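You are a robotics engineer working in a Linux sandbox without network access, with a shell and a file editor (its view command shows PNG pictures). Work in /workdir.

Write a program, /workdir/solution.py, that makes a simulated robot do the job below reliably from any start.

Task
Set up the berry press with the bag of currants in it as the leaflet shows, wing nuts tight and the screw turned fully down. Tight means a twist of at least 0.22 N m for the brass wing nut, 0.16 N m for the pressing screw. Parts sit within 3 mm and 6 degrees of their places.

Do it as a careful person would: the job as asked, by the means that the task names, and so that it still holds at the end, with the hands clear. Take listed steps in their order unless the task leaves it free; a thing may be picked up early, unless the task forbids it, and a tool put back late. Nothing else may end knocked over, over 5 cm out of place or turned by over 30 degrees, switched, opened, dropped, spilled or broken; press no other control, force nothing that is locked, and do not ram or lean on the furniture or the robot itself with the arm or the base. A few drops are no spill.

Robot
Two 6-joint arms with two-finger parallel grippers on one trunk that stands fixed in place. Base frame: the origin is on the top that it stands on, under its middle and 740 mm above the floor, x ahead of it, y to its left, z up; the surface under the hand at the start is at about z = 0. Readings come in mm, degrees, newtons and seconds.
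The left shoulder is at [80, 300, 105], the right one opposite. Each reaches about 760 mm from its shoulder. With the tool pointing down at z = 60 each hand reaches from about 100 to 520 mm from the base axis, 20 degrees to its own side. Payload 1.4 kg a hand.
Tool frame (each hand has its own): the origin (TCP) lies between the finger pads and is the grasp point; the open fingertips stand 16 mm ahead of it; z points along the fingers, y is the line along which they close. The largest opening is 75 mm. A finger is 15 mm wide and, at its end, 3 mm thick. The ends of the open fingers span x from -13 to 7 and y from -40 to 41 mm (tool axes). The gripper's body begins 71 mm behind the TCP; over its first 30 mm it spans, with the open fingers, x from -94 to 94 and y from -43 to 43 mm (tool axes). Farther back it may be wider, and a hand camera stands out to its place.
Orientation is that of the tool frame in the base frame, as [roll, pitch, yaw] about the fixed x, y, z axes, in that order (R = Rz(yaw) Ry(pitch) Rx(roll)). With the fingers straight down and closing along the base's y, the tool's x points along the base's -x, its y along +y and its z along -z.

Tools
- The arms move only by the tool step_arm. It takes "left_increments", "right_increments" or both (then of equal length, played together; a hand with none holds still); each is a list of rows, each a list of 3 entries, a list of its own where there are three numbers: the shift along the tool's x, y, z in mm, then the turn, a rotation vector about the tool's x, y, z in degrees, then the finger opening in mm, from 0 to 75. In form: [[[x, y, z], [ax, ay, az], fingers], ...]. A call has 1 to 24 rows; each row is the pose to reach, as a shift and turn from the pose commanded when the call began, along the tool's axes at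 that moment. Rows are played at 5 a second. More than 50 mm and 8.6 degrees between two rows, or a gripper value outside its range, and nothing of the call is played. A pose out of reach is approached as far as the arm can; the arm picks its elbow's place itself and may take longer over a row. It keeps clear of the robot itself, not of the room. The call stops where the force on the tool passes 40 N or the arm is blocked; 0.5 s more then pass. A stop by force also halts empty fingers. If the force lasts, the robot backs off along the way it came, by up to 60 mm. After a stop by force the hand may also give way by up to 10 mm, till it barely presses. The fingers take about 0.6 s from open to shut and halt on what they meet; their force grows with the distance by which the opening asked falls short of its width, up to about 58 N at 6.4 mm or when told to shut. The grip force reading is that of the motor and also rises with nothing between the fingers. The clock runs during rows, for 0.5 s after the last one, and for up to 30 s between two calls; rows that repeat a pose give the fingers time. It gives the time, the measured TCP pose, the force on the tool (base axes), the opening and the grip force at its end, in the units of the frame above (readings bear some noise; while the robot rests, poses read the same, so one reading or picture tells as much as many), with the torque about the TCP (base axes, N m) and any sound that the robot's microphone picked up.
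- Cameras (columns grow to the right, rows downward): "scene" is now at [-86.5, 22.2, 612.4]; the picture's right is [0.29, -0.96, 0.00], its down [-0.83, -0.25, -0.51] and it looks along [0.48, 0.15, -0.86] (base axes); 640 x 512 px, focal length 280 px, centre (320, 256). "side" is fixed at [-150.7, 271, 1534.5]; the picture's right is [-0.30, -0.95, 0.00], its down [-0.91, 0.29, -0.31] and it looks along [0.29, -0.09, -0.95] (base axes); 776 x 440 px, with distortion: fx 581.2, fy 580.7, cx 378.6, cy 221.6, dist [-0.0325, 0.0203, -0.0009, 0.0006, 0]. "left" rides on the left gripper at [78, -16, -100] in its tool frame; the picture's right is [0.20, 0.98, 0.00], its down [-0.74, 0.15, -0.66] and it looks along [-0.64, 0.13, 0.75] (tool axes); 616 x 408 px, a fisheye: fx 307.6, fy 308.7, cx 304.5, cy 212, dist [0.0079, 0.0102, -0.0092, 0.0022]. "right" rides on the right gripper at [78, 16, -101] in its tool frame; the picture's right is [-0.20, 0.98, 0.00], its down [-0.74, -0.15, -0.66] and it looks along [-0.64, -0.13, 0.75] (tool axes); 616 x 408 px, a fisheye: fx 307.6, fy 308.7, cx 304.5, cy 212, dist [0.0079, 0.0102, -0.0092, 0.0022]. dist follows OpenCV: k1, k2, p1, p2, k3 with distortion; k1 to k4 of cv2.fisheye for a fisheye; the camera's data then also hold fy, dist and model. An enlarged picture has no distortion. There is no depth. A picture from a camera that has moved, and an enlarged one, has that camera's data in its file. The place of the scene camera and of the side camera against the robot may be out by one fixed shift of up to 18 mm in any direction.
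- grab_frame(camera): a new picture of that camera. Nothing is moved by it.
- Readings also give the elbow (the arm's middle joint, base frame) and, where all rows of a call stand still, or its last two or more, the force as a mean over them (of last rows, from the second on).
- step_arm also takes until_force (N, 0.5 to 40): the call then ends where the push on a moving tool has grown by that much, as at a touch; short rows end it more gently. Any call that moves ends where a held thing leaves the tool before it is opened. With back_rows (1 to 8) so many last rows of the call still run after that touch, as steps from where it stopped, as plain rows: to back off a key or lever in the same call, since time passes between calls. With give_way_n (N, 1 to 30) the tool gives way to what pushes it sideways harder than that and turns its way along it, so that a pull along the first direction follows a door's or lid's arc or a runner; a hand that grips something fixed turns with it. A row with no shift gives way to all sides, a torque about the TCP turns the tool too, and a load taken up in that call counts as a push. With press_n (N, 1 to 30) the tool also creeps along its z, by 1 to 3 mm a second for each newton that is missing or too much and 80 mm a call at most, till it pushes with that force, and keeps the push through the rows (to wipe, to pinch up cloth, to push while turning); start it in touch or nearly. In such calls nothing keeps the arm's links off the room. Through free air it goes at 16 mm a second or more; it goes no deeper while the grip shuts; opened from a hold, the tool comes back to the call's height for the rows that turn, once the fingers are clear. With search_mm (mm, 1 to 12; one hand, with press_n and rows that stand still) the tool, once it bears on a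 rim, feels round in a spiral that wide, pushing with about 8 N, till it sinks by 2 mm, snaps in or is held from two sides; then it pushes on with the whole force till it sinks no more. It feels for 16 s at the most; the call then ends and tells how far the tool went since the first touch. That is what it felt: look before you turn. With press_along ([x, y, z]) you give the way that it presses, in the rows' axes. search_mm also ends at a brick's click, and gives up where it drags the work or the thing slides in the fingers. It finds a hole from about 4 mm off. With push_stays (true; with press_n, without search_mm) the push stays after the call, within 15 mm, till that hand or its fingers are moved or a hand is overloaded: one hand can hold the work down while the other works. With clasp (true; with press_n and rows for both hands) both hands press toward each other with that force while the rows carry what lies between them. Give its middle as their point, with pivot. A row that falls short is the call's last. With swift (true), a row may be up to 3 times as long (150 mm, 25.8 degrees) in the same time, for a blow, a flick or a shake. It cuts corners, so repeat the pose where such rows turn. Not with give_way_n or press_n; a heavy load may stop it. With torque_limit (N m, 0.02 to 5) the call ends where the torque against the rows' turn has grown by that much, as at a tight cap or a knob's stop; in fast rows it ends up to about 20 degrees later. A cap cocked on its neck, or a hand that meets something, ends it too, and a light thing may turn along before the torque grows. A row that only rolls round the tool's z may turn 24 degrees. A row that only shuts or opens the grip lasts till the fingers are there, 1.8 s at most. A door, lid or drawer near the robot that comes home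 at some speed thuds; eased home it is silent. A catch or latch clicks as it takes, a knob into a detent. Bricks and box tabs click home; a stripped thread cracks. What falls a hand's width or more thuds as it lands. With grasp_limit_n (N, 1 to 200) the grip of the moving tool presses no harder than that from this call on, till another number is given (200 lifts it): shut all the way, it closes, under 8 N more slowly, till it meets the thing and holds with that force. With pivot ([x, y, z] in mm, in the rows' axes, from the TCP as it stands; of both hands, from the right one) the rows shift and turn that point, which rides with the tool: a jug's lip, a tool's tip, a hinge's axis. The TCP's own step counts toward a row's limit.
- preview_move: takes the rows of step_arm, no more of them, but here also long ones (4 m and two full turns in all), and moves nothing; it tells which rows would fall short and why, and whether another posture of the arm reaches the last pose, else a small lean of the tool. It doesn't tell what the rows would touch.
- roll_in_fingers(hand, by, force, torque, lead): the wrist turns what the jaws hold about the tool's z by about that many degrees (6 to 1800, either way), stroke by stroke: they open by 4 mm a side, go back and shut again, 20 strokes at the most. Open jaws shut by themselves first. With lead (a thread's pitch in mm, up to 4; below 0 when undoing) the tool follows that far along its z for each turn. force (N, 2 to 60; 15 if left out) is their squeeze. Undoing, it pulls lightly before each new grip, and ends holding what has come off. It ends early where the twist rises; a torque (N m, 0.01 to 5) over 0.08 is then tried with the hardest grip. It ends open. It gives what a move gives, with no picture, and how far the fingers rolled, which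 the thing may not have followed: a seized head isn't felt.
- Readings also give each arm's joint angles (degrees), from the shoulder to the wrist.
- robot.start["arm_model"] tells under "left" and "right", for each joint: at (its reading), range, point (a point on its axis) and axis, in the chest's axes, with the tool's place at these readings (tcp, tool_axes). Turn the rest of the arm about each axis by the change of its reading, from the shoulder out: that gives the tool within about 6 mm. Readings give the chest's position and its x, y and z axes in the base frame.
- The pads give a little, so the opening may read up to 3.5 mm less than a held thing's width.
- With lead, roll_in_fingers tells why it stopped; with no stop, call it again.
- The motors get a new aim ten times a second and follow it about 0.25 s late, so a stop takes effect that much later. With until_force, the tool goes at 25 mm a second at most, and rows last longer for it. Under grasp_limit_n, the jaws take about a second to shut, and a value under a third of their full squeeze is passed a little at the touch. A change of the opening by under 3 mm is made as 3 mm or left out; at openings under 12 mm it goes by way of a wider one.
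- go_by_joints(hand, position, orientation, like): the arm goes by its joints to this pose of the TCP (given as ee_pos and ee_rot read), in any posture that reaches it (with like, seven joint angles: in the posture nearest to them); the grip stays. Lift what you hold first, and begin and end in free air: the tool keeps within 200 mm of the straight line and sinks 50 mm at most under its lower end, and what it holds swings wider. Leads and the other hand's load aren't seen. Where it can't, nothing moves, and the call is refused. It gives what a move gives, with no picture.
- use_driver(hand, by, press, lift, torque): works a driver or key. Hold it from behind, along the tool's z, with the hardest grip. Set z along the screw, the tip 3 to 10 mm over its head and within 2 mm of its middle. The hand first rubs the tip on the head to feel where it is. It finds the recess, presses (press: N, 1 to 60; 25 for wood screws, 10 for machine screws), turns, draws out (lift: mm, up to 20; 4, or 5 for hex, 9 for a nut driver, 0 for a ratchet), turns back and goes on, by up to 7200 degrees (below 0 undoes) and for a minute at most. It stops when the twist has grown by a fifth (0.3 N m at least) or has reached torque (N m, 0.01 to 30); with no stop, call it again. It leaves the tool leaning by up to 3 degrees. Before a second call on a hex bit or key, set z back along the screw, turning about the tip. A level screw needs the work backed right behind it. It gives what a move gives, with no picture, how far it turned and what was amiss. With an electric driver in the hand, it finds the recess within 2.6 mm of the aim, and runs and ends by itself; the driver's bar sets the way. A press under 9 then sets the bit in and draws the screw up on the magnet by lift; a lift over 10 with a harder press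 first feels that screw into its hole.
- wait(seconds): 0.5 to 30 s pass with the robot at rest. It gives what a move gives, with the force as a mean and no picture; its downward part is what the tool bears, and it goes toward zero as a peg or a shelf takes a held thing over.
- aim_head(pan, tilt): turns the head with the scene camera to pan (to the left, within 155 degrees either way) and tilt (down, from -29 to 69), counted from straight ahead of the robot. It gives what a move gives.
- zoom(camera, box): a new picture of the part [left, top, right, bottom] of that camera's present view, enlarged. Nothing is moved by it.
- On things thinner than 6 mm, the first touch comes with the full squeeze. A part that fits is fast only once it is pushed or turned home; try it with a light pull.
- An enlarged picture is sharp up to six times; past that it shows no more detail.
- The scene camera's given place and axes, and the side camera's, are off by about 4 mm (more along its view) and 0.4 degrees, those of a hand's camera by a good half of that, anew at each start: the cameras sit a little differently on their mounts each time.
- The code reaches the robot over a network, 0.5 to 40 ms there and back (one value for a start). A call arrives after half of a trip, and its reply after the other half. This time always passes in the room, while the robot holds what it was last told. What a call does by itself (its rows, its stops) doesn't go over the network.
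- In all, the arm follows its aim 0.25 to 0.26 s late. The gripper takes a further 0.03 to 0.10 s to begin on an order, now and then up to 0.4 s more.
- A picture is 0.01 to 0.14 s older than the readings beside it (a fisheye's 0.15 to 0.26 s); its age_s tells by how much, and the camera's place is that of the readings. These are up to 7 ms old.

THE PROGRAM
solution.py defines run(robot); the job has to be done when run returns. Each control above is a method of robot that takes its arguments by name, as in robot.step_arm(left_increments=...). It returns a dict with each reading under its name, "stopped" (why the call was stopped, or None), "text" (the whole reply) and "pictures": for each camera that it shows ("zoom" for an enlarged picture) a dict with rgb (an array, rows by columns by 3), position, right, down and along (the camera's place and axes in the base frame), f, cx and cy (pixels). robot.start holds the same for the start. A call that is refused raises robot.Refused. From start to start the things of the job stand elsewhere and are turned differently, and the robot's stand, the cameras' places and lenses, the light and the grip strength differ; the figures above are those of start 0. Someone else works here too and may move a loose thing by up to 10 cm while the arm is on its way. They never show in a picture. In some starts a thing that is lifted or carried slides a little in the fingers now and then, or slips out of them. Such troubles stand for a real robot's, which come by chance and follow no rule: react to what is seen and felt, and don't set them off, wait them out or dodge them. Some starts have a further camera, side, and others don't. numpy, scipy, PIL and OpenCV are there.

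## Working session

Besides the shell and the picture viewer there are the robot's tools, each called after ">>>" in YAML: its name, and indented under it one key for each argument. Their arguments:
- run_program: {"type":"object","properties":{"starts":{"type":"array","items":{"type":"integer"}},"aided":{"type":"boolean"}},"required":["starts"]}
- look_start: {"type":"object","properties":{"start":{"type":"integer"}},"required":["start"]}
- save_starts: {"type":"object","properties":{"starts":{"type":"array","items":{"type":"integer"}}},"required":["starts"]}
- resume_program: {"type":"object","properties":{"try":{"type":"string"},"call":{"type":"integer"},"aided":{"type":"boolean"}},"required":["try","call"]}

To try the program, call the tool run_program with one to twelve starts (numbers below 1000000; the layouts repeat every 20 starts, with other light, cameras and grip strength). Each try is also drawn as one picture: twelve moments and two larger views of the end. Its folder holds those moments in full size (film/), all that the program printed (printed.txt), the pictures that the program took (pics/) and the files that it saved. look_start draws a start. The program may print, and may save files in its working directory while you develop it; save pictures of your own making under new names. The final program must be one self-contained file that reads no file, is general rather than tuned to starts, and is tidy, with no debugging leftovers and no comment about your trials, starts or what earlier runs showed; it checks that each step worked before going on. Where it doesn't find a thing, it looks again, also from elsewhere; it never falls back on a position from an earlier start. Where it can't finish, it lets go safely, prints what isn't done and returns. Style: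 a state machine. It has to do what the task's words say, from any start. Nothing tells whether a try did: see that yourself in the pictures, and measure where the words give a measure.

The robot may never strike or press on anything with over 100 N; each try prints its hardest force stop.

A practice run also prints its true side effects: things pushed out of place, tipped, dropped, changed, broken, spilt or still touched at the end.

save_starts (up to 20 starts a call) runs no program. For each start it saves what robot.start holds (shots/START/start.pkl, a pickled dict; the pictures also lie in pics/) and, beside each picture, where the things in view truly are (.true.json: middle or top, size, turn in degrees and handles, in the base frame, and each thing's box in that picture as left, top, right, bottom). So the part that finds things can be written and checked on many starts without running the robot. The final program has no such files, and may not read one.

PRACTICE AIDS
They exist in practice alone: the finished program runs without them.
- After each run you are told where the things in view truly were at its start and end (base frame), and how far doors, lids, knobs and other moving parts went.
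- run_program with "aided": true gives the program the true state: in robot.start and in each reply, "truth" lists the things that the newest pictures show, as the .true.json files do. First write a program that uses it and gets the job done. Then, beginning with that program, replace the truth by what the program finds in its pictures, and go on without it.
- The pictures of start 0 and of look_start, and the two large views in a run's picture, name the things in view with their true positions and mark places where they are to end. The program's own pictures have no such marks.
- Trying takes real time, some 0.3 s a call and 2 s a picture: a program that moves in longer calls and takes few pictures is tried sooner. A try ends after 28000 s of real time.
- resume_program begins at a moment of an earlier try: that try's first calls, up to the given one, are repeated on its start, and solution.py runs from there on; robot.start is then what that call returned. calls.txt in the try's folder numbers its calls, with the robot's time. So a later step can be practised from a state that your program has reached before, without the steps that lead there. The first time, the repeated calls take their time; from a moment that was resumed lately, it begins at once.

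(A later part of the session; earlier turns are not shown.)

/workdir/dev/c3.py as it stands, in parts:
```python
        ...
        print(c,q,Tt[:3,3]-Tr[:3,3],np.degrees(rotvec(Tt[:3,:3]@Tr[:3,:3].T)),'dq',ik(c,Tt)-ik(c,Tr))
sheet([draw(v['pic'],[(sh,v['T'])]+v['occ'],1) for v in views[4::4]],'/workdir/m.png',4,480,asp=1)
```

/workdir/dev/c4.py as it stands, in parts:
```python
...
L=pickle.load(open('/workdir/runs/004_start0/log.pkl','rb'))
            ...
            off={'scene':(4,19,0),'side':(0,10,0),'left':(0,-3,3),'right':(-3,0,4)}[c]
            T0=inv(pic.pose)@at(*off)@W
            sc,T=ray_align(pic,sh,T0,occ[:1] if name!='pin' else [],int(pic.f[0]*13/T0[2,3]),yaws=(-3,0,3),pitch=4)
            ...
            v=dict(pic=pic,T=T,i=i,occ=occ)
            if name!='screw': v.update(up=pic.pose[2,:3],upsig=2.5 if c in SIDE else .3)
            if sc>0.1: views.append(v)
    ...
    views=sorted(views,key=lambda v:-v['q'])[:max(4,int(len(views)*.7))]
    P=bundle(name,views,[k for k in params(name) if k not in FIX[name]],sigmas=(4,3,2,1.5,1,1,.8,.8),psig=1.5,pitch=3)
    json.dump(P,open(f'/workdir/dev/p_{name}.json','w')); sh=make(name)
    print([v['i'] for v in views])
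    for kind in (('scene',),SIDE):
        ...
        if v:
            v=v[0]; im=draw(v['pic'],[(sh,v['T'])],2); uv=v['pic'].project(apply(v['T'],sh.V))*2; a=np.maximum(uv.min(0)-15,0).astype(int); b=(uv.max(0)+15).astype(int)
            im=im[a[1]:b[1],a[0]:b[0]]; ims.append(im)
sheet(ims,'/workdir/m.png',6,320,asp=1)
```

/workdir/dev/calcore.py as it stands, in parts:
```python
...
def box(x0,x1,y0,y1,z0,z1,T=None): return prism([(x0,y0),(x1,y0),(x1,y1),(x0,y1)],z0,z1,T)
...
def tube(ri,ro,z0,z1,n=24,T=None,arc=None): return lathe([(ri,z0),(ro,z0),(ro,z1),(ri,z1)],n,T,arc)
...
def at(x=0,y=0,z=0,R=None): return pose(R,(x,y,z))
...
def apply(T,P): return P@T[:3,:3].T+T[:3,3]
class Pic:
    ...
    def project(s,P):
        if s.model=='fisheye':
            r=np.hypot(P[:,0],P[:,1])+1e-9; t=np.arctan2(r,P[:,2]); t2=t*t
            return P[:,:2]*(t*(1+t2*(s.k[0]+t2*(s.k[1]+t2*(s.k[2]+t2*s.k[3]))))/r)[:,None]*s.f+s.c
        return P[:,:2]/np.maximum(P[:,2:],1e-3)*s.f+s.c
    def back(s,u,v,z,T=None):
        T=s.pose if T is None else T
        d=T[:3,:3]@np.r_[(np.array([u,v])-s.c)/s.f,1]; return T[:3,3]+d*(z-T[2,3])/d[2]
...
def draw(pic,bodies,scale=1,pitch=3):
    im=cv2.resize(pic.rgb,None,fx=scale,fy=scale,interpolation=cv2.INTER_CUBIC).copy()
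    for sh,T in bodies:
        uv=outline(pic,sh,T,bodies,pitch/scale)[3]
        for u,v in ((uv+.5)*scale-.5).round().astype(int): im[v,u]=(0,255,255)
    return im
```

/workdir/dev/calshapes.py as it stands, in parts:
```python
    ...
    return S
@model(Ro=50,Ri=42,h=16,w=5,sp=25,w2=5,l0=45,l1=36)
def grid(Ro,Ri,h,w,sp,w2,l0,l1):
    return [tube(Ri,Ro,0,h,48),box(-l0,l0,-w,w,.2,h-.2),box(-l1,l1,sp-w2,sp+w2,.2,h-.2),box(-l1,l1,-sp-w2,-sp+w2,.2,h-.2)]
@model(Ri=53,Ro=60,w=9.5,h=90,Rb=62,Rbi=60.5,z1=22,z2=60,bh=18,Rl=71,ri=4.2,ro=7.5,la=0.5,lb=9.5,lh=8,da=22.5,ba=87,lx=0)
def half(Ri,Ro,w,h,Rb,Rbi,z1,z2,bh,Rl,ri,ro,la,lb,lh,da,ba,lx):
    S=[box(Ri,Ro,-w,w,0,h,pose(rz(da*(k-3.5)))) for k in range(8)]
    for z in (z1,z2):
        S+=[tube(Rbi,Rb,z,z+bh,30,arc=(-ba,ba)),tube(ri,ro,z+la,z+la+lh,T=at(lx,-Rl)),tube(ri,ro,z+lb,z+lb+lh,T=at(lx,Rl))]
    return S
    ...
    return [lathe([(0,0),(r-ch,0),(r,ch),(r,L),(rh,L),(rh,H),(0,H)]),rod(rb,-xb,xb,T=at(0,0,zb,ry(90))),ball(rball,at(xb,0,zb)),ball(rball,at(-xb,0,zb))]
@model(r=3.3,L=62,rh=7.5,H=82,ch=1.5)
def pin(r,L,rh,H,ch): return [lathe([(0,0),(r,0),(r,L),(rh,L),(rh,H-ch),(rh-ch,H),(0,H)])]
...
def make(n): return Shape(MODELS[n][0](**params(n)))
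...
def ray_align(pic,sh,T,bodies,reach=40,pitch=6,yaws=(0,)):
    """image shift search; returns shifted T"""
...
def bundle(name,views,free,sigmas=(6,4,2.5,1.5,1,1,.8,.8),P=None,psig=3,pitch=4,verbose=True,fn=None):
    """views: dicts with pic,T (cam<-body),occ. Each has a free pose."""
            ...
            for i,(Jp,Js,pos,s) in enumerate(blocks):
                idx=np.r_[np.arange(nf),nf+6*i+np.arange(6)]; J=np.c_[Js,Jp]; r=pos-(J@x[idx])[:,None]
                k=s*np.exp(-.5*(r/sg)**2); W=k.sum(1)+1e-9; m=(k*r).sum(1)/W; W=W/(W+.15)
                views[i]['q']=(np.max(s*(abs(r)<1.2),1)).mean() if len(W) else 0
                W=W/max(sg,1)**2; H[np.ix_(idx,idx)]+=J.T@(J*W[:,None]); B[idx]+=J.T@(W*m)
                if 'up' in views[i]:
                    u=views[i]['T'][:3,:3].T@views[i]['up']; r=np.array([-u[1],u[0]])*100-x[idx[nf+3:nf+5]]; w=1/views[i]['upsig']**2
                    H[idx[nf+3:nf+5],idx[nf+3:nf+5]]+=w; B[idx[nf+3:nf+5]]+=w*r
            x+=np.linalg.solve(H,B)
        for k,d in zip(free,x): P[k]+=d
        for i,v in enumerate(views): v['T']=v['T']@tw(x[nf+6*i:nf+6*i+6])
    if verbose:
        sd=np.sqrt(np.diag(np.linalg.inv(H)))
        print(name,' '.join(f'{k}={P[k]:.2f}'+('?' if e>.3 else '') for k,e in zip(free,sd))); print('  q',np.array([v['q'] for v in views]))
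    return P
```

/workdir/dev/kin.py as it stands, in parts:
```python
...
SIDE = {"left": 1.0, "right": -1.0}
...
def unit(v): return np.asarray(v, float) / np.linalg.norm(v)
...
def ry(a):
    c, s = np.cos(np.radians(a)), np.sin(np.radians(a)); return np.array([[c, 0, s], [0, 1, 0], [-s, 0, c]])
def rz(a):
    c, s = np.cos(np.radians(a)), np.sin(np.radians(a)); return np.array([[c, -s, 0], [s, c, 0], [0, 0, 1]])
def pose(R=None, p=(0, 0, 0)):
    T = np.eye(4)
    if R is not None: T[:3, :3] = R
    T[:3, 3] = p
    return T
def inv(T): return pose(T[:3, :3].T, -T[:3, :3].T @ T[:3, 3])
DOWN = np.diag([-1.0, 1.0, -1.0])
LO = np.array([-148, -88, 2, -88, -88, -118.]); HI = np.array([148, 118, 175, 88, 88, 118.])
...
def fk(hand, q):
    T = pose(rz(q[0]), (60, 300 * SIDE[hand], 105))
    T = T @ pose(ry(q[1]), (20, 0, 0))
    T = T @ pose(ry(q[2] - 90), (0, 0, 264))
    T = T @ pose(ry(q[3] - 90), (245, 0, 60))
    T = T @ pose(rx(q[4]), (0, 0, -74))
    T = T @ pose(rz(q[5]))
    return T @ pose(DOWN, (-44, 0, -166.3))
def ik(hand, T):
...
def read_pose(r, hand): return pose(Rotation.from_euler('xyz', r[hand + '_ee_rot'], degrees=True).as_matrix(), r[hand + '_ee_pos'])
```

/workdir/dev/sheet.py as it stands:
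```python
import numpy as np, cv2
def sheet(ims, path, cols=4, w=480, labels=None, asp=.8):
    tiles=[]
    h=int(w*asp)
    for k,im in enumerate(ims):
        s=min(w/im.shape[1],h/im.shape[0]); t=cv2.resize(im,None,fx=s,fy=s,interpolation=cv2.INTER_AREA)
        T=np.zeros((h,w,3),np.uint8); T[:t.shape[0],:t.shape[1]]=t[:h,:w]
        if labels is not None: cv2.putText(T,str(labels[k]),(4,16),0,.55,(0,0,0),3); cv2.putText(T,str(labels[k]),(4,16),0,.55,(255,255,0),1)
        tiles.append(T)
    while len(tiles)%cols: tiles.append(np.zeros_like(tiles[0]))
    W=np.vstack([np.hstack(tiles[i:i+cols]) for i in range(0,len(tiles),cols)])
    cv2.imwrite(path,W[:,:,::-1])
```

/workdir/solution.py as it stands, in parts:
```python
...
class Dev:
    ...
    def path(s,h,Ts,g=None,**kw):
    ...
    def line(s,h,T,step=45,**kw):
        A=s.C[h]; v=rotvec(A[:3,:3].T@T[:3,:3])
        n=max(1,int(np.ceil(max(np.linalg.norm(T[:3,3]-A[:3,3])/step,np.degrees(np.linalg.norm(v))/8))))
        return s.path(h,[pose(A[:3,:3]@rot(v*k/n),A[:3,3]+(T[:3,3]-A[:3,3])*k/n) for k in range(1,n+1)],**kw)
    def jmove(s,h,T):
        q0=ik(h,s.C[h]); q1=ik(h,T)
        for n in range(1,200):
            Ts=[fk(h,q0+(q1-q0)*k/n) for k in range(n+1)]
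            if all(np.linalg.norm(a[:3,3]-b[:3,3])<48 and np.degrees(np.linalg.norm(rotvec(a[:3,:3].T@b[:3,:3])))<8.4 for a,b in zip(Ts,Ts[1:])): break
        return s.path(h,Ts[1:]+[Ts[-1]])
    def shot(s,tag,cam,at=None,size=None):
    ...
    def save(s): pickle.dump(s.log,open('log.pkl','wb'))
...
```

View /workdir/m.png

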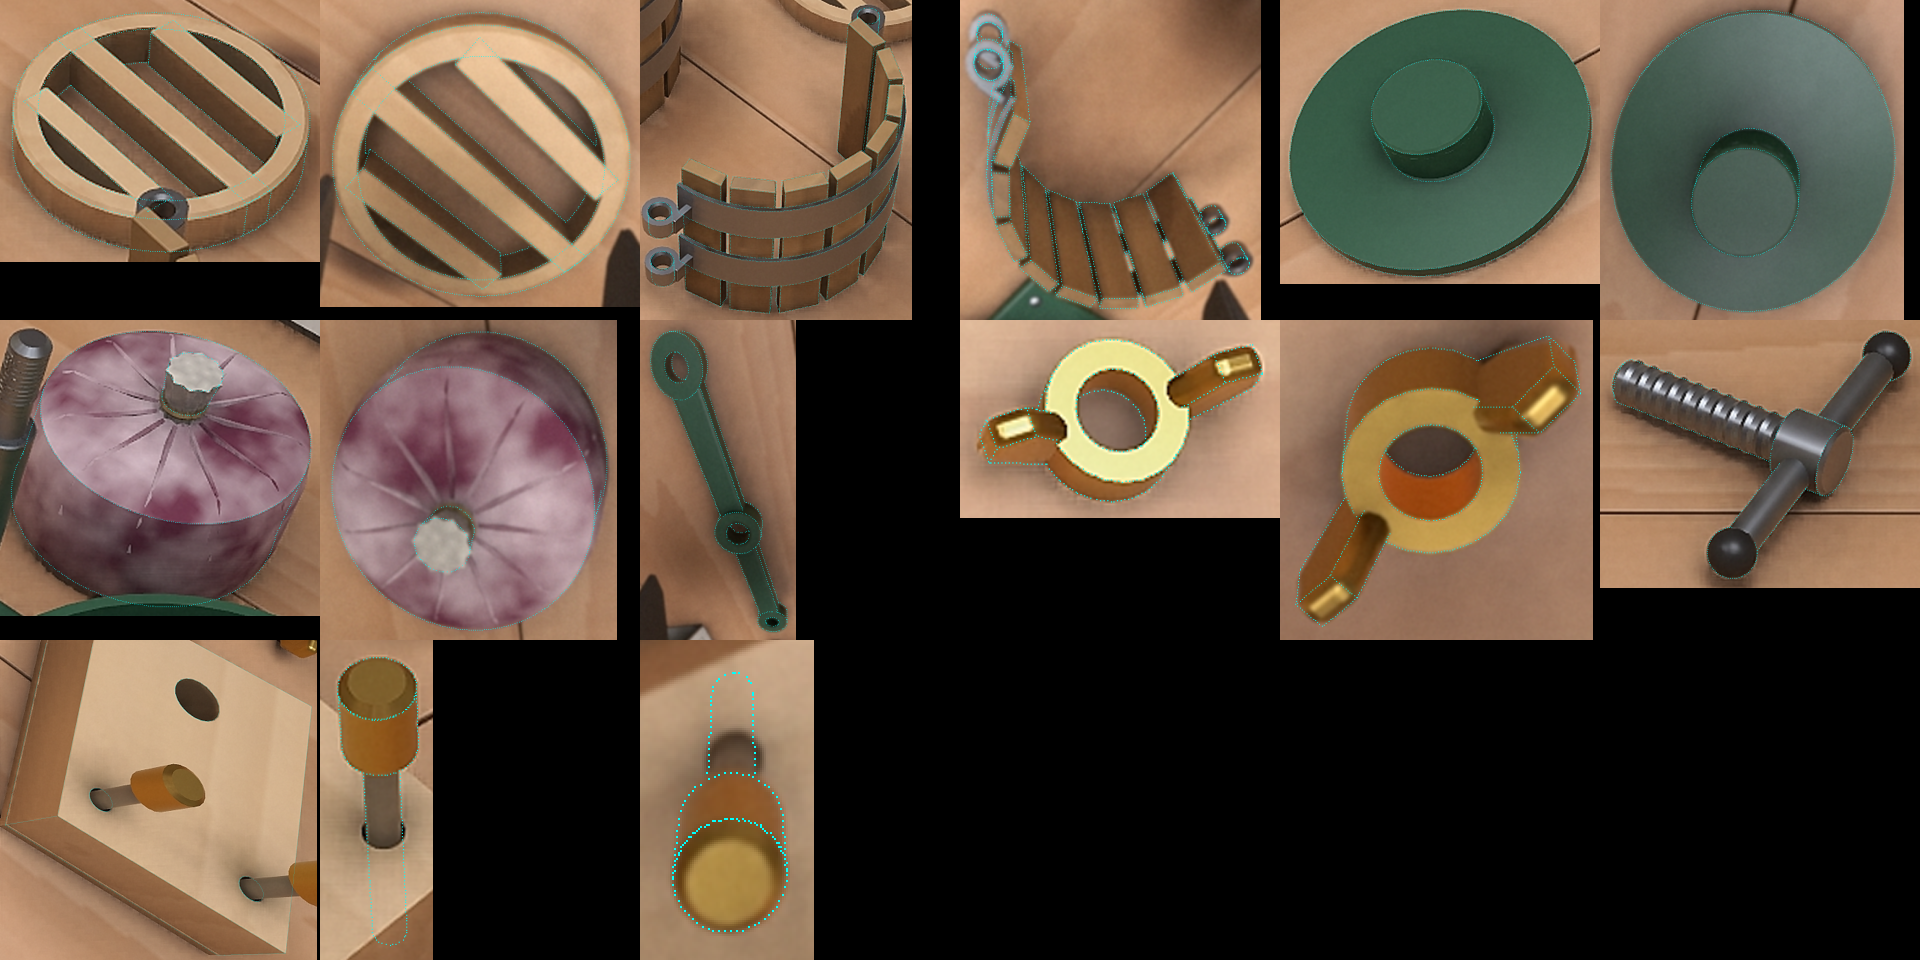

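```bash
cd /workdir/dev; python3 - <<'EOF'
s=open('calshapes.py').read()
s=s.replace("""            x+=np.linalg.solve(H,B)""","""                if 'cam' in views[i]:
                    v=views[i]; W_=v['cam']@v['T']; pt,z=v['z']; pt=np.array(pt,float); g=W_[2,:3]; J=np.r_[g,np.cross(pt,g)/100]; ii=idx[nf:]
                    r=z-(W_[2,3]+g@pt)-J@x[ii]; H[np.ix_(ii,ii)]+=np.outer(J,J)*4; B[ii]+=J*r*4
            x+=np.linalg.solve(H,B)""")
s=s.replace("Rl=71,ri=4.2,ro=7.5,la=0.5,lb=9.5,lh=8,da=22.5,ba=87,lx=0)","Rl=72,ri=4.2,ro=7,la=0.5,lb=10,lh=8,da=22.5,ba=88,lx=0,t0=3,t1=5,ty=60)").replace("da,ba,lx):","da,ba,lx,t0,t1,ty):")
s=s.replace("tube(ri,ro,z+lb,z+lb+lh,T=at(lx,Rl))]","tube(ri,ro,z+lb,z+lb+lh,T=at(lx,Rl)),box(t0,t1+2,-Rl+2,-ty,z+la+.1,z+la+lh-.1),box(t0,t1+2,ty,Rl-2,z+lb+.1,z+lb+lh-.1)]")
s=s.replace("z1=22,z2=60,bh=18","z1=24,z2=60,bh=19").replace("Ro=50,Ri=42,h=16,w=5,sp=25,w2=5,l0=45,l1=36","Ro=51,Ri=42.5,h=16,w=5.3,sp=28.5,w2=5.3,l0=45,l1=34")
s=s.replace("L=62,rh=7.5,H=82,ch=1.5","L=64,rh=7.5,H=82,ch=2")
open('calshapes.py','w').write(s)
s=open('c4.py').read()
s=s.replace("ims=[]\n","""ims=[]
sh=make('base'); views=[]
for i in (11,23,34,45):
    pic=Pic(L[i][2]); sc,T=ray_align(pic,sh,inv(pic.pose)@at(356,160),[],70); views.append(dict(pic=pic,T=T,i=i))
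bundle('base',views,[],sigmas=(4,3,2,1,1,.8),pitch=3)
CAM={v['i']:at(349,147)@inv(v['T']) for v in views}
def cam(i): return CAM[min(k for k in CAM if k>=i)]
""")
s=s.replace("""            T0=inv(pic.pose)@at(*off)@W""","""            T0=inv(pic.pose)@at(*off)@W if c in SIDE else inv(cam(i))@W""")
s=s.replace("""            if name!='screw': v.update(up=pic.pose[2,:3],upsig=2.5 if c in SIDE else .3)""","""            if name!='screw': v.update(up=pic.pose[2,:3] if c in SIDE else cam(i)[2,:3],upsig=2.5 if c in SIDE else .15)
            if c not in SIDE: v.update(cam=cam(i),z={'screw':((0,0,76),11.7),'pin':((0,0,0),6)}.get(name,((0,0,0),0)))""")
s=s.replace("FIX={","FIX={'grid':['h','l0'],'half':['h','ty'],'disc':['hk'],'bag':['hk','zm'],'yoke':['hc','z0'],'nut':['z3','x0'],'screw':['H'],'holder':['h'],'pin':['H','ch']}\nF0={")
s=s.replace("sigmas=(4,3,2,1.5,1,1,.8,.8),psig=1.5","sigmas=(2.5,2,1.5,1.2,1,1,.8,.8),psig=1.")
s=s.replace("print([v['i'] for v in views])","print([(v['i'],)+tuple(float(round(x,1)) for x in (v['cam']@v['T'])[:3,3]) for v in views if 'cam' in v])")
s=s.replace("draw(v['pic'],[(sh,v['T'])],2)","draw(v['pic'],[(sh,v['T'])],2,3)").replace("6,320,asp=1","4,480,asp=1")
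open('c4.py','w').write(s)
EOF
rm p_{grid,half,disc,bag,yoke,nut,screw,holder,pin}.json; python3 c4.py disc bag yoke holder pin screw | grep -v ' q '; python3 c4.py grid half nut grid half nut| grep -v ' q ' | tail -9; python3 c4.py half nut > /dev/null
```

```text
base 
disc 
disc R=51.36 h=6.09 rk=17.83
[(28, 297.6, -86.3, -0.5), (39, 297.1, -85.9, 0.1), (5, 297.7, -86.0, -0.9)]
bag 
bag R=45.96 h=47.75 Rb=44.92 rn=7.17 hn=55.76? rk=9.17
[(38, 482.6, 246.8, -0.1)]
yoke 
yoke L=99.89 re=13.86 rh=6.41 he=13.96 w=8.40 hb=13.58 Rc=16.90 rc=8.53
[(40, 533.5, -213.7, -0.1)]
holder 
holder a=41.73 b=54.74 yh=28.90 rh=8.53 xp=27.93 yp=-37.87 rp=4.35
[(33, 289.4, -247.2, -0.7), (44, 288.8, -246.5, 0.4), (10, 289.6, -246.9, -1.5)]
pin 
pin r=3.48 L=62.59 rh=7.43
[(44, 256.1, -280.5, 6.0), (44, 246.6, -225.3, 6.0), (33, 256.3, -281.0, 6.0), (10, 256.0, -280.3, 6.0), (22, 255.8, -280.4, 5.9), (33, 246.8, -226.0, 6.0)]
screw 
screw r=6.69 L=68.09 rh=11.90 zb=77.11 rb=5.91 xb=52.44 rball=8.19 ch=1.40
[(9, 529.9, 28.0, 2.1), (21, 530.2, 27.7, 2.6), (32, 529.9, 27.9, 2.9), (43, 531.7, 27.7, 8.7)]
grid 
grid Ro=51.34 Ri=42.75 w=5.30 sp=28.95 w2=5.34 l1=33.40
[(35, 411.7, 448.0, -0.2), (13, 411.0, 448.1, -0.4)]
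half 
half Ri=53.01 Ro=59.44 w=9.68 Rb=61.66 Rbi=59.96 z1=23.99 z2=60.12 bh=19.09 Rl=71.76 ri=5.18 ro=7.92 la=-0.39 lb=10.02 lh=9.16 da=22.25 ba=88.83 lx=0.03 t0=5.89 t1=6.76
[(14, 255.6, 374.3, -0.9), (26, 255.0, 374.0, -0.3), (2, 255.4, 374.4, -0.7), (37, 255.2, 517.4, -0.6), (36, 255.6, 373.9, -0.4)]
nut 
nut ri=6.13 ro=10.47 h=11.94 t=2.17 zl=-1.44 x1=20.92 z1=11.86 x2=19.59 z2=19.95 x3=15.34 zi=11.18
[(7, 67.1, -125.6, -0.1), (30, 67.0, -126.0, -0.0), (41, 67.1, -124.8, -0.0), (19, 66.8, -125.5, -0.1), (8, 412.2, -280.2, -0.1), (42, 412.7, -281.0, -0.0), (31, 412.6, -281.0, -0.1), (20, 411.9, -280.5, -0.1)]
```

View /workdir/m.png

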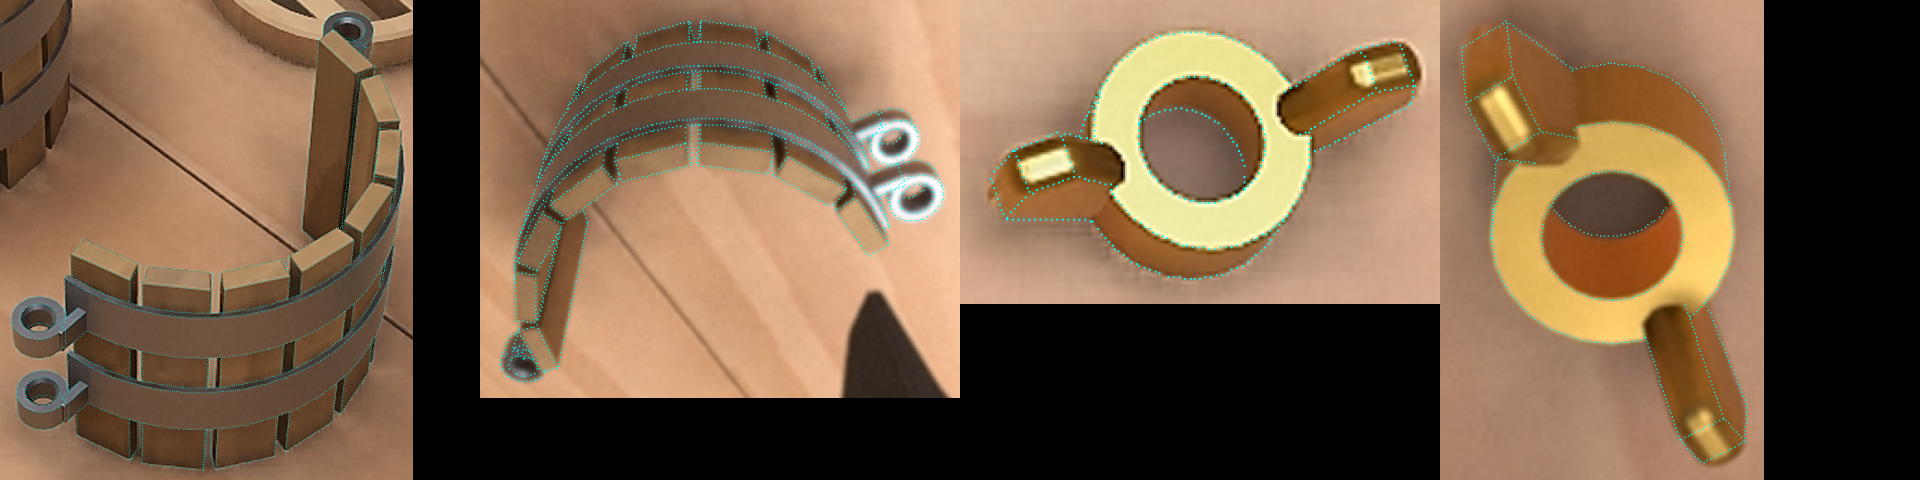

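```bash
cd /workdir; cat dev/kin.py dev/old_helpers.py > solution.py; cat >> solution.py <<'EOF'
def run(robot):
    d=Dev(robot); rng=np.random.default_rng(1)
    p=robot.start['pictures']['scene']; im=p['rgb'].astype(int)
    import cv2
    m=((im[...,1]>im[...,0]+12)&(im[...,1]>im[...,2])).astype(np.uint8)
    dt=cv2.distanceTransform(cv2.morphologyEx(m,cv2.MORPH_CLOSE,np.ones((3,3))),cv2.DIST_L2,5); v,u=np.unravel_index(dt.argmax(),dt.shape)
    ray=p['along']+p['right']*(u-p['cx'])/p['f']+p['down']*(v-p['cy'])/p['f']; c=p['position']+ray*(35-p['position'][2])/ray[2]; print(c)
    park=lambda h:pose(rz(95*SIDE[h])@ry(-30)@DOWN,(40,620*SIDE[h],240))
    for h in SIDE:
        T=d.C[h].copy(); T[2,3]=165; d.line(h,T); d.jmove(h,park(h))
    d.shot('full','scene'); d.shot('base','scene',c+[0,0,40],330)
    for h in SIDE: d.shot('foot','scene',(60,300*SIDE[h],0),230)
    for h in SIDE:
        poses=[]
        while len(poses)<22:
            q=rng.uniform(LO+5,HI-5); T=fk(h,q); P=T[:3,3]
            if not(235<P[2]<330 and 200<P[0]<480 and abs(P[1]-c[1])<200 and P[1]*SIDE[h]>-170 and T[2,2]<-.35): continue
            cam=T[:3,:3]@[78,0,-100]+P; al=T[:3,:3]@[-.55,0,.83]
            if cam[2]<225 or unit(c+[0,0,30]-cam)@al<.95: continue
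            poses.append(T)
        poses.sort(key=lambda T:ik(h,T)[5]+ik(h,T)[4])
        d.jmove(h,pose(rz(20*SIDE[h])@ry(-40)@DOWN,(380,330*SIDE[h],330)))
        for k,T in enumerate(poses):
            d.jmove(h,T); d.shot('cal',h)
            if k==11:
                q=ik(h,T)
                for j in (0,4,5,3):
                    for s in (1,2,3,2,1,0):
                        e=np.zeros(6); e[j]=s*(.5 if j==0 else 1); d.path(h,[fk(h,q+e)]*2); d.shot('lash',h)
                for g in (50,25,0,75): d.path(h,[d.C[h]]*5,g); d.shot('grip',h)
        d.jmove(h,pose(rz(20*SIDE[h])@ry(-40)@DOWN,(380,330*SIDE[h],330)))
        d.jmove(h,park(h))
    d.log.append(('centre',c,None,None))
    d.save()
    print(time.time()-d.t0)
EOF
```

```text
(no output)
```

>>> run_program:
  starts: [0,3,5,12]

```text
start 0: the program ran to its end; ended at 209 s after 220 calls; force stops 0; side effects: none; picture: runs/005_start0/film.png
truly, at the start (base frame, mm): wooden drain grid middle [413.0, 452.0, 8.0], turned -98.0 degrees; stave basket half middle [258.0, 351.0, 45.0], turned 93.0 degrees; stave basket half middle [253.0, 495.0, 45.0], turned 85.0 degrees; brass-headed pin middle [248.0, -223.0, 47.0], turned -80.0 degrees; brass-headed pin middle [258.0, -279.0, 47.0], turned -80.0 degrees; tied bag of currants middle [484.0, 250.0, 37.0], turned 4.0 degrees; green pressing disc middle [298.0, -83.0, 14.0], turned 94.0 degrees; green yoke middle [535.0, -211.0, 9.0], turned -88.0 degrees; brass wing nut middle [68.0, -123.0, 11.0], turned 105.0 degrees; brass wing nut middle [414.0, -279.0, 11.0], turned 6.0 degrees; pressing screw middle [510.0, -7.0, 10.0], turned -31.0 degrees; pin holder middle [291.0, -245.0, 20.0], turned -80.0 degrees; berry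 press leaflet middle [703.0, 104.0, 133.0], turned -90.0 degrees
truly, at the end (base frame, mm): wooden drain grid middle [413.0, 452.0, 8.0], turned -98.0 degrees; stave basket half middle [258.0, 351.0, 45.0], turned 93.0 degrees; stave basket half middle [253.0, 495.0, 45.0], turned 85.0 degrees; brass-headed pin middle [248.0, -223.0, 47.0], turned -80.0 degrees; brass-headed pin middle [258.0, -279.0, 47.0], turned -80.0 degrees; tied bag of currants middle [484.0, 250.0, 37.0], turned 4.0 degrees; green pressing disc middle [298.0, -83.0, 14.0], turned 94.0 degrees; green yoke middle [535.0, -211.0, 9.0], turned -88.0 degrees; brass wing nut middle [68.0, -123.0, 11.0], turned 105.0 degrees; brass wing nut middle [414.0, -279.0, 11.0], turned 6.0 degrees; pressing screw middle [510.0, -7.0, 10.0], turned -31.0 degrees
[356.87201963 175.41866189  35.        ]
272.43330097198486

start 3: the program ran to its end; ended at 212 s after 219 calls; force stops 0; side effects: none; picture: runs/005_start3/film.png
truly, at the start (base frame, mm): wooden drain grid middle [427.0, 254.0, 8.0], turned -73.0 degrees; stave basket half middle [264.0, 232.0, 45.0], turned 56.0 degrees; stave basket half middle [321.0, 458.0, 45.0], turned -28.0 degrees; brass-headed pin middle [192.0, -333.0, 47.0], turned -81.0 degrees; brass-headed pin middle [201.0, -388.0, 47.0], turned -81.0 degrees; tied bag of currants middle [499.0, 80.0, 37.0], turned 71.0 degrees; green pressing disc middle [219.0, -129.0, 14.0], turned -80.0 degrees; green yoke middle [434.0, -194.0, 9.0], turned -106.0 degrees; brass wing nut middle [530.0, -205.0, 11.0], turned -25.0 degrees; brass wing nut middle [207.0, 119.0, 11.0], turned -75.0 degrees; pressing screw middle [308.0, -379.0, 10.0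], turned 11.0 degrees; pin holder middle [234.0, -354.0, 20.0], turned -81.0 degrees; berry press leaflet middle [694.0, 48.0, 133.0], turned -86.0 degrees; must basin middle [690.0, 530.0, 43.0], turned -90.0 degrees
truly, at the end (base frame, mm): wooden drain grid middle [427.0, 254.0, 8.0], turned -73.0 degrees; stave basket half middle [264.0, 232.0, 45.0], turned 56.0 degrees; stave basket half middle [321.0, 458.0, 45.0], turned -28.0 degrees; brass-headed pin middle [192.0, -333.0, 47.0], turned -81.0 degrees; brass-headed pin middle [201.0, -388.0, 47.0], turned -81.0 degrees; tied bag of currants middle [499.0, 80.0, 37.0], turned 71.0 degrees; green pressing disc middle [219.0, -129.0, 14.0], turned -80.0 degrees; green yoke middle [434.0, -194.0, 9.0], turned -106.0 degrees; brass wing nut middle [530.0, -205.0, 11.0], turned -25.0 degrees; brass wing nut middle [207.0, 119.0, 11.0], turned -75.0 degrees; pressing screw middle [308.0, -379.0, 10.0], turned 11.0 degrees; pin holder middle [234.0, -354.0, 20.0], turned -81.0 degrees
[360.78361497  45.49004474  35.        ]
317.03894114494324

start 5: the program ran to its end; ended at 211 s after 221 calls; force stops 0; side effects: none; picture: runs/005_start5/film.png
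truly, at the start (base frame, mm): wooden drain grid middle [469.0, 412.0, 8.0], turned -70.0 degrees; stave basket half middle [261.0, 145.0, 45.0], turned -51.0 degrees; stave basket half middle [307.0, 370.0, 45.0], turned -1.0 degrees; brass-headed pin middle [213.0, -395.0, 47.0], turned -94.0 degrees; brass-headed pin middle [209.0, -451.0, 47.0], turned -94.0 degrees; tied bag of currants middle [512.0, 154.0, 37.0], turned -143.0 degrees; green pressing disc middle [134.0, -91.0, 14.0], turned -65.0 degrees; green yoke middle [494.0, -265.0, 9.0], turned 95.0 degrees; brass wing nut middle [486.0, -102.0, 11.0], turned -30.0 degrees; brass wing nut middle [303.0, -555.0, 11.0], turned -66.0 degrees; pressing screw middle [371.0, -282.0, 10.0], turned -28.0 degrees; pin holder middle [249.0, -426.0, 20.0], turned -94.0 degrees; must basin middle [690.0, 430.0, 43.0], turned -90.0 degrees; berry press leaflet middle [707.0, -33.0, 133.0], turned -89.0 degrees
truly, at the end (base frame, mm): wooden drain grid middle [469.0, 412.0, 8.0], turned -70.0 degrees; stave basket half middle [261.0, 145.0, 45.0], turned -51.0 degrees; stave basket half middle [307.0, 370.0, 45.0], turned -1.0 degrees; brass-headed pin middle [213.0, -395.0, 47.0], turned -94.0 degrees; brass-headed pin middle [209.0, -451.0, 47.0], turned -94.0 degrees; tied bag of currants middle [512.0, 154.0, 37.0], turned -143.0 degrees; green pressing disc middle [134.0, -91.0, 14.0], turned -65.0 degrees; green yoke middle [494.0, -265.0, 9.0], turned 95.0 degrees; brass wing nut middle [486.0, -102.0, 11.0], turned -30.0 degrees; brass wing nut middle [303.0, -555.0, 11.0], turned -66.0 degrees; pressing screw middle [371.0, -282.0, 10.0], turned -28.0 degrees; pin holder middle [249.0, -426.0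, 20.0], turned -94.0 degrees
[340.55433361 -50.66430331  35.        ]
280.6014304161072

start 12: the program ran to its end; ended at 207 s after 220 calls; force stops 0; side effects: none; picture: runs/005_start12/film.png
truly, at the start (base frame, mm): wooden drain grid middle [452.0, 409.0, 8.0], turned 139.0 degrees; stave basket half middle [118.0, 131.0, 45.0], turned 147.0 degrees; stave basket half middle [226.0, 373.0, 45.0], turned -108.0 degrees; brass-headed pin middle [220.0, -332.0, 47.0], turned -89.0 degrees; brass-headed pin middle [221.0, -388.0, 47.0], turned -89.0 degrees; tied bag of currants middle [510.0, 253.0, 37.0], turned -54.0 degrees; green pressing disc middle [158.0, -132.0, 14.0], turned 51.0 degrees; green yoke middle [464.0, -265.0, 9.0], turned -77.0 degrees; brass wing nut middle [498.0, 128.0, 11.0], turned -34.0 degrees; brass wing nut middle [470.0, -82.0, 11.0], turned -47.0 degrees; pressing screw middle [446.0, -389.0, 10.0], turned -34.0 degrees; pin holder middle [259.0, -359.0, 20.0], turned -89.0 degrees; berry press leaflet middle [717.0, 83.0, 133.0], turned -90.0 degrees; must basin middle [690.0, 530.0, 43.0], turned -90.0 degrees
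truly, at the end (base frame, mm): wooden drain grid middle [452.0, 409.0, 8.0], turned 139.0 degrees; stave basket half middle [118.0, 131.0, 45.0], turned 147.0 degrees; stave basket half middle [226.0, 373.0, 45.0], turned -108.0 degrees; brass-headed pin middle [220.0, -332.0, 47.0], turned -89.0 degrees; brass-headed pin middle [221.0, -388.0, 47.0], turned -89.0 degrees; tied bag of currants middle [510.0, 253.0, 37.0], turned -54.0 degrees; green pressing disc middle [158.0, -132.0, 14.0], turned 51.0 degrees; green yoke middle [464.0, -265.0, 9.0], turned -77.0 degrees; brass wing nut middle [498.0, 128.0, 11.0], turned -34.0 degrees; brass wing nut middle [470.0, -82.0, 11.0], turned -47.0 degrees; pressing screw middle [446.0, -389.0, 10.0], turned -34.0 degrees; pin holder middle [259.0, -359.0, 20.0], turned -89.0 degrees
[352.56835984  29.71355984  35.        ]
271.4112432003021
```

```bash
ls /workdir/runs
```

```text
002_start0
003_start0
004_start0
005_start0
005_start12
005_start3
005_start5
```

```bash
cd /workdir/dev; python3 -c "
from calshapes import *
from sheet import sheet
L=pickle.load(open('/workdir/runs/005_start0/log.pkl','rb'))
g=[l for l in L if l[0]=='grip' and l[1]=='right']
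print([l[3]['right_finger_gap'] for l in g])
f=[l for l in L if l[0]=='foot']
b=lambda im:(255*(im/255.)**.6).astype(np.uint8)
sheet([b(g[3][2]['rgb']),b(g[1][2]['rgb']),b(g[2][2]['rgb']),f[0][2]['rgb']],'/workdir/m.png',2,924,asp=.663)
"
```

```text
[50.0, 25.1, 0.0, 75.1]
```

View /workdir/m.png

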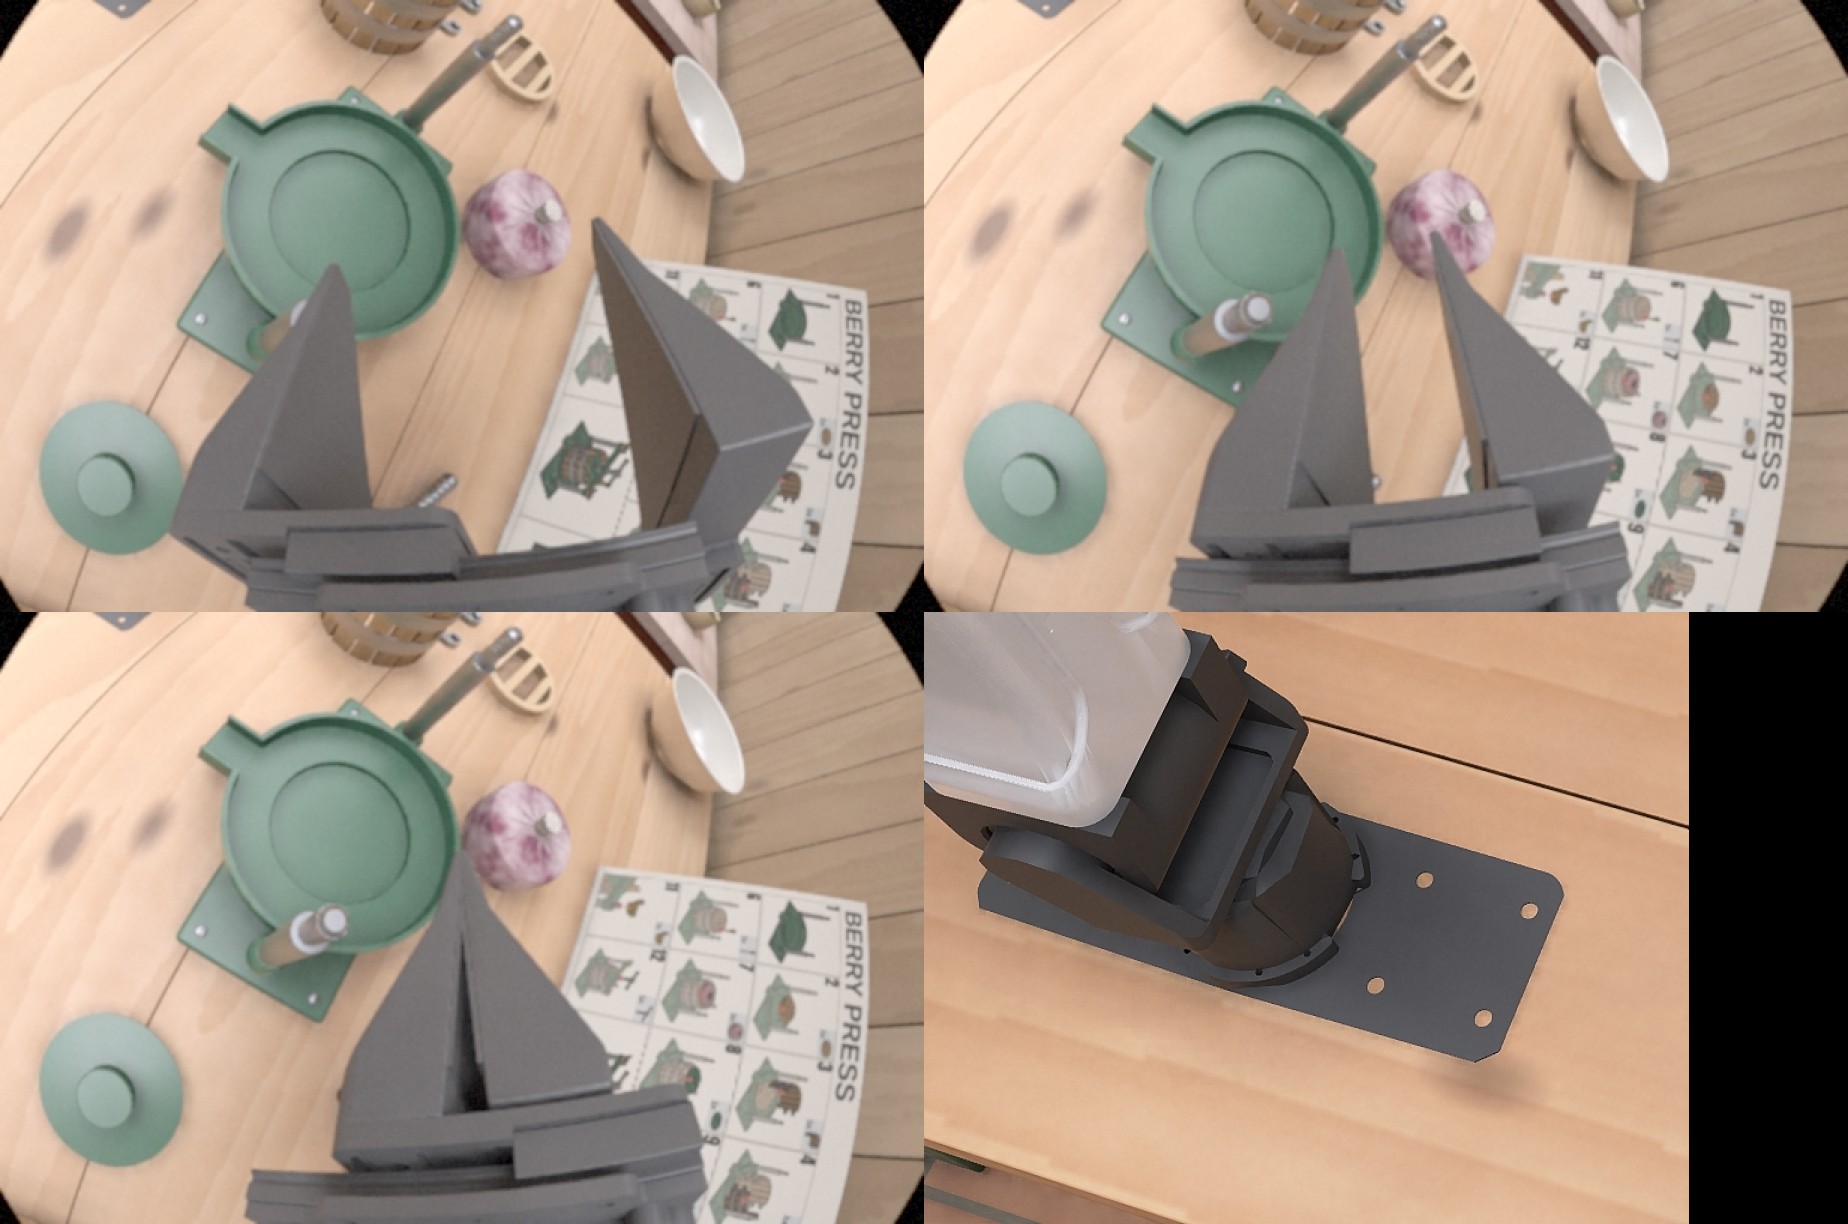

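```bash
cd /workdir/dev; cat > c5.py <<'EOF'
from calshapes import *
from scipy.optimize import least_squares
L=pickle.load(open('/workdir/runs/005_start0/log.pkl','rb'))
g=[l for l in L if l[0]=='grip' and l[1]=='right']
pic=Pic(g[3][2]); M=inv(pic.pose)@read_pose(g[3][3],'right'); print(inv(M)[:3,3])
pts={-1:dict(tip=[(333,264),(414,248),(455,238)],tipback=[(349,292),(428,276)],ridge=[(243,510),(366,506),(443,504)],outer=[(208,440),(300,432),(352,427)],base=[(170,535),(270,540),(335,540)]),
1:dict(tip=[(597,217),(510,231),(462,238)],outer=[(812,424),(692,455),(612,472)],inner=[(719,450),(577,477),(487,493)],pad=[(695,413),(561,440),(478,452)],mid=[(780,380),(672,413),(600,428)])}
for s,d in pts.items():
    for n,uv in d.items():
        f=lambda P:np.concatenate([pic.project(apply(M,(P+[0,s*gap/2,0])[None]))[0]-np.array(u)/1.5 for u,gap in zip(uv,(75,25,0))])
        r=least_squares(f,[0,0,-20.]); print(s,n,r.x,abs(r.fun).max().round(1))
def on_y(u,v,y): return least_squares(lambda p:pic.project(apply(M,np.array([[p[0],y,p[1]]])))[0]-np.array([u,v])/1.5,[0,-20.]).x
print(on_y(371,505,-37.5),on_y(349,292,-37.5),on_y(333,266,-37.5),on_y(262,470,-37.5),on_y(641,530,37.5),on_y(594,250,37.5),on_y(695,413,37.5),on_y(656,530,37.5))
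f=Pic([l for l in L if l[0]=='foot'][0][2]); k=f.rgb.shape[0]/612
for u,v in [(1425,880),(1529,911),(1375,986),(1483,1018),(1556,873),(1490,1064),(980,908)]: print(f.back((u-924)*k,(v-612)*k,0))
EOF
python3 c5.py
```

```text
[ 79.21  16.5  -99.4 ]
-1 tip [12.19  2.76 12.55] 1.1
-1 tipback [2.96 5.1  9.86] 0.6
-1 ridge [ 14.19   0.93 -66.85] 1.3
-1 outer [  9.3  -19.05 -46.36] 1.3
-1 base [ 12.27 -17.61 -72.1 ] 1.8
1 tip [14.19  5.24  9.22] 1.2
1 outer [ 13.44  28.33 -64.7 ] 2.5
1 inner [ 14.52   8.75 -65.54] 4.0
1 pad [ 13.67   7.4  -57.34] 3.6
1 mid [ 10.02  28.73 -53.09] 4.0
[-48.45 -34.49] [-5.26 21.07] [ 8.09 17.63] [ 10.32 -56.  ] [-20.59 -62.94] [15.3  -7.71] [ 30.22 -67.65] [ -6.92 -68.56]
[ 84.75 266.01   0.  ]
[ 84.78 226.24   0.  ]
[ 44.63 266.03   0.  ]
[ 45.09 226.01   0.  ]
[100.57 222.72   0.  ]
[ 31.35 217.31   0.  ]
[ 30.12 410.9    0.  ]
```

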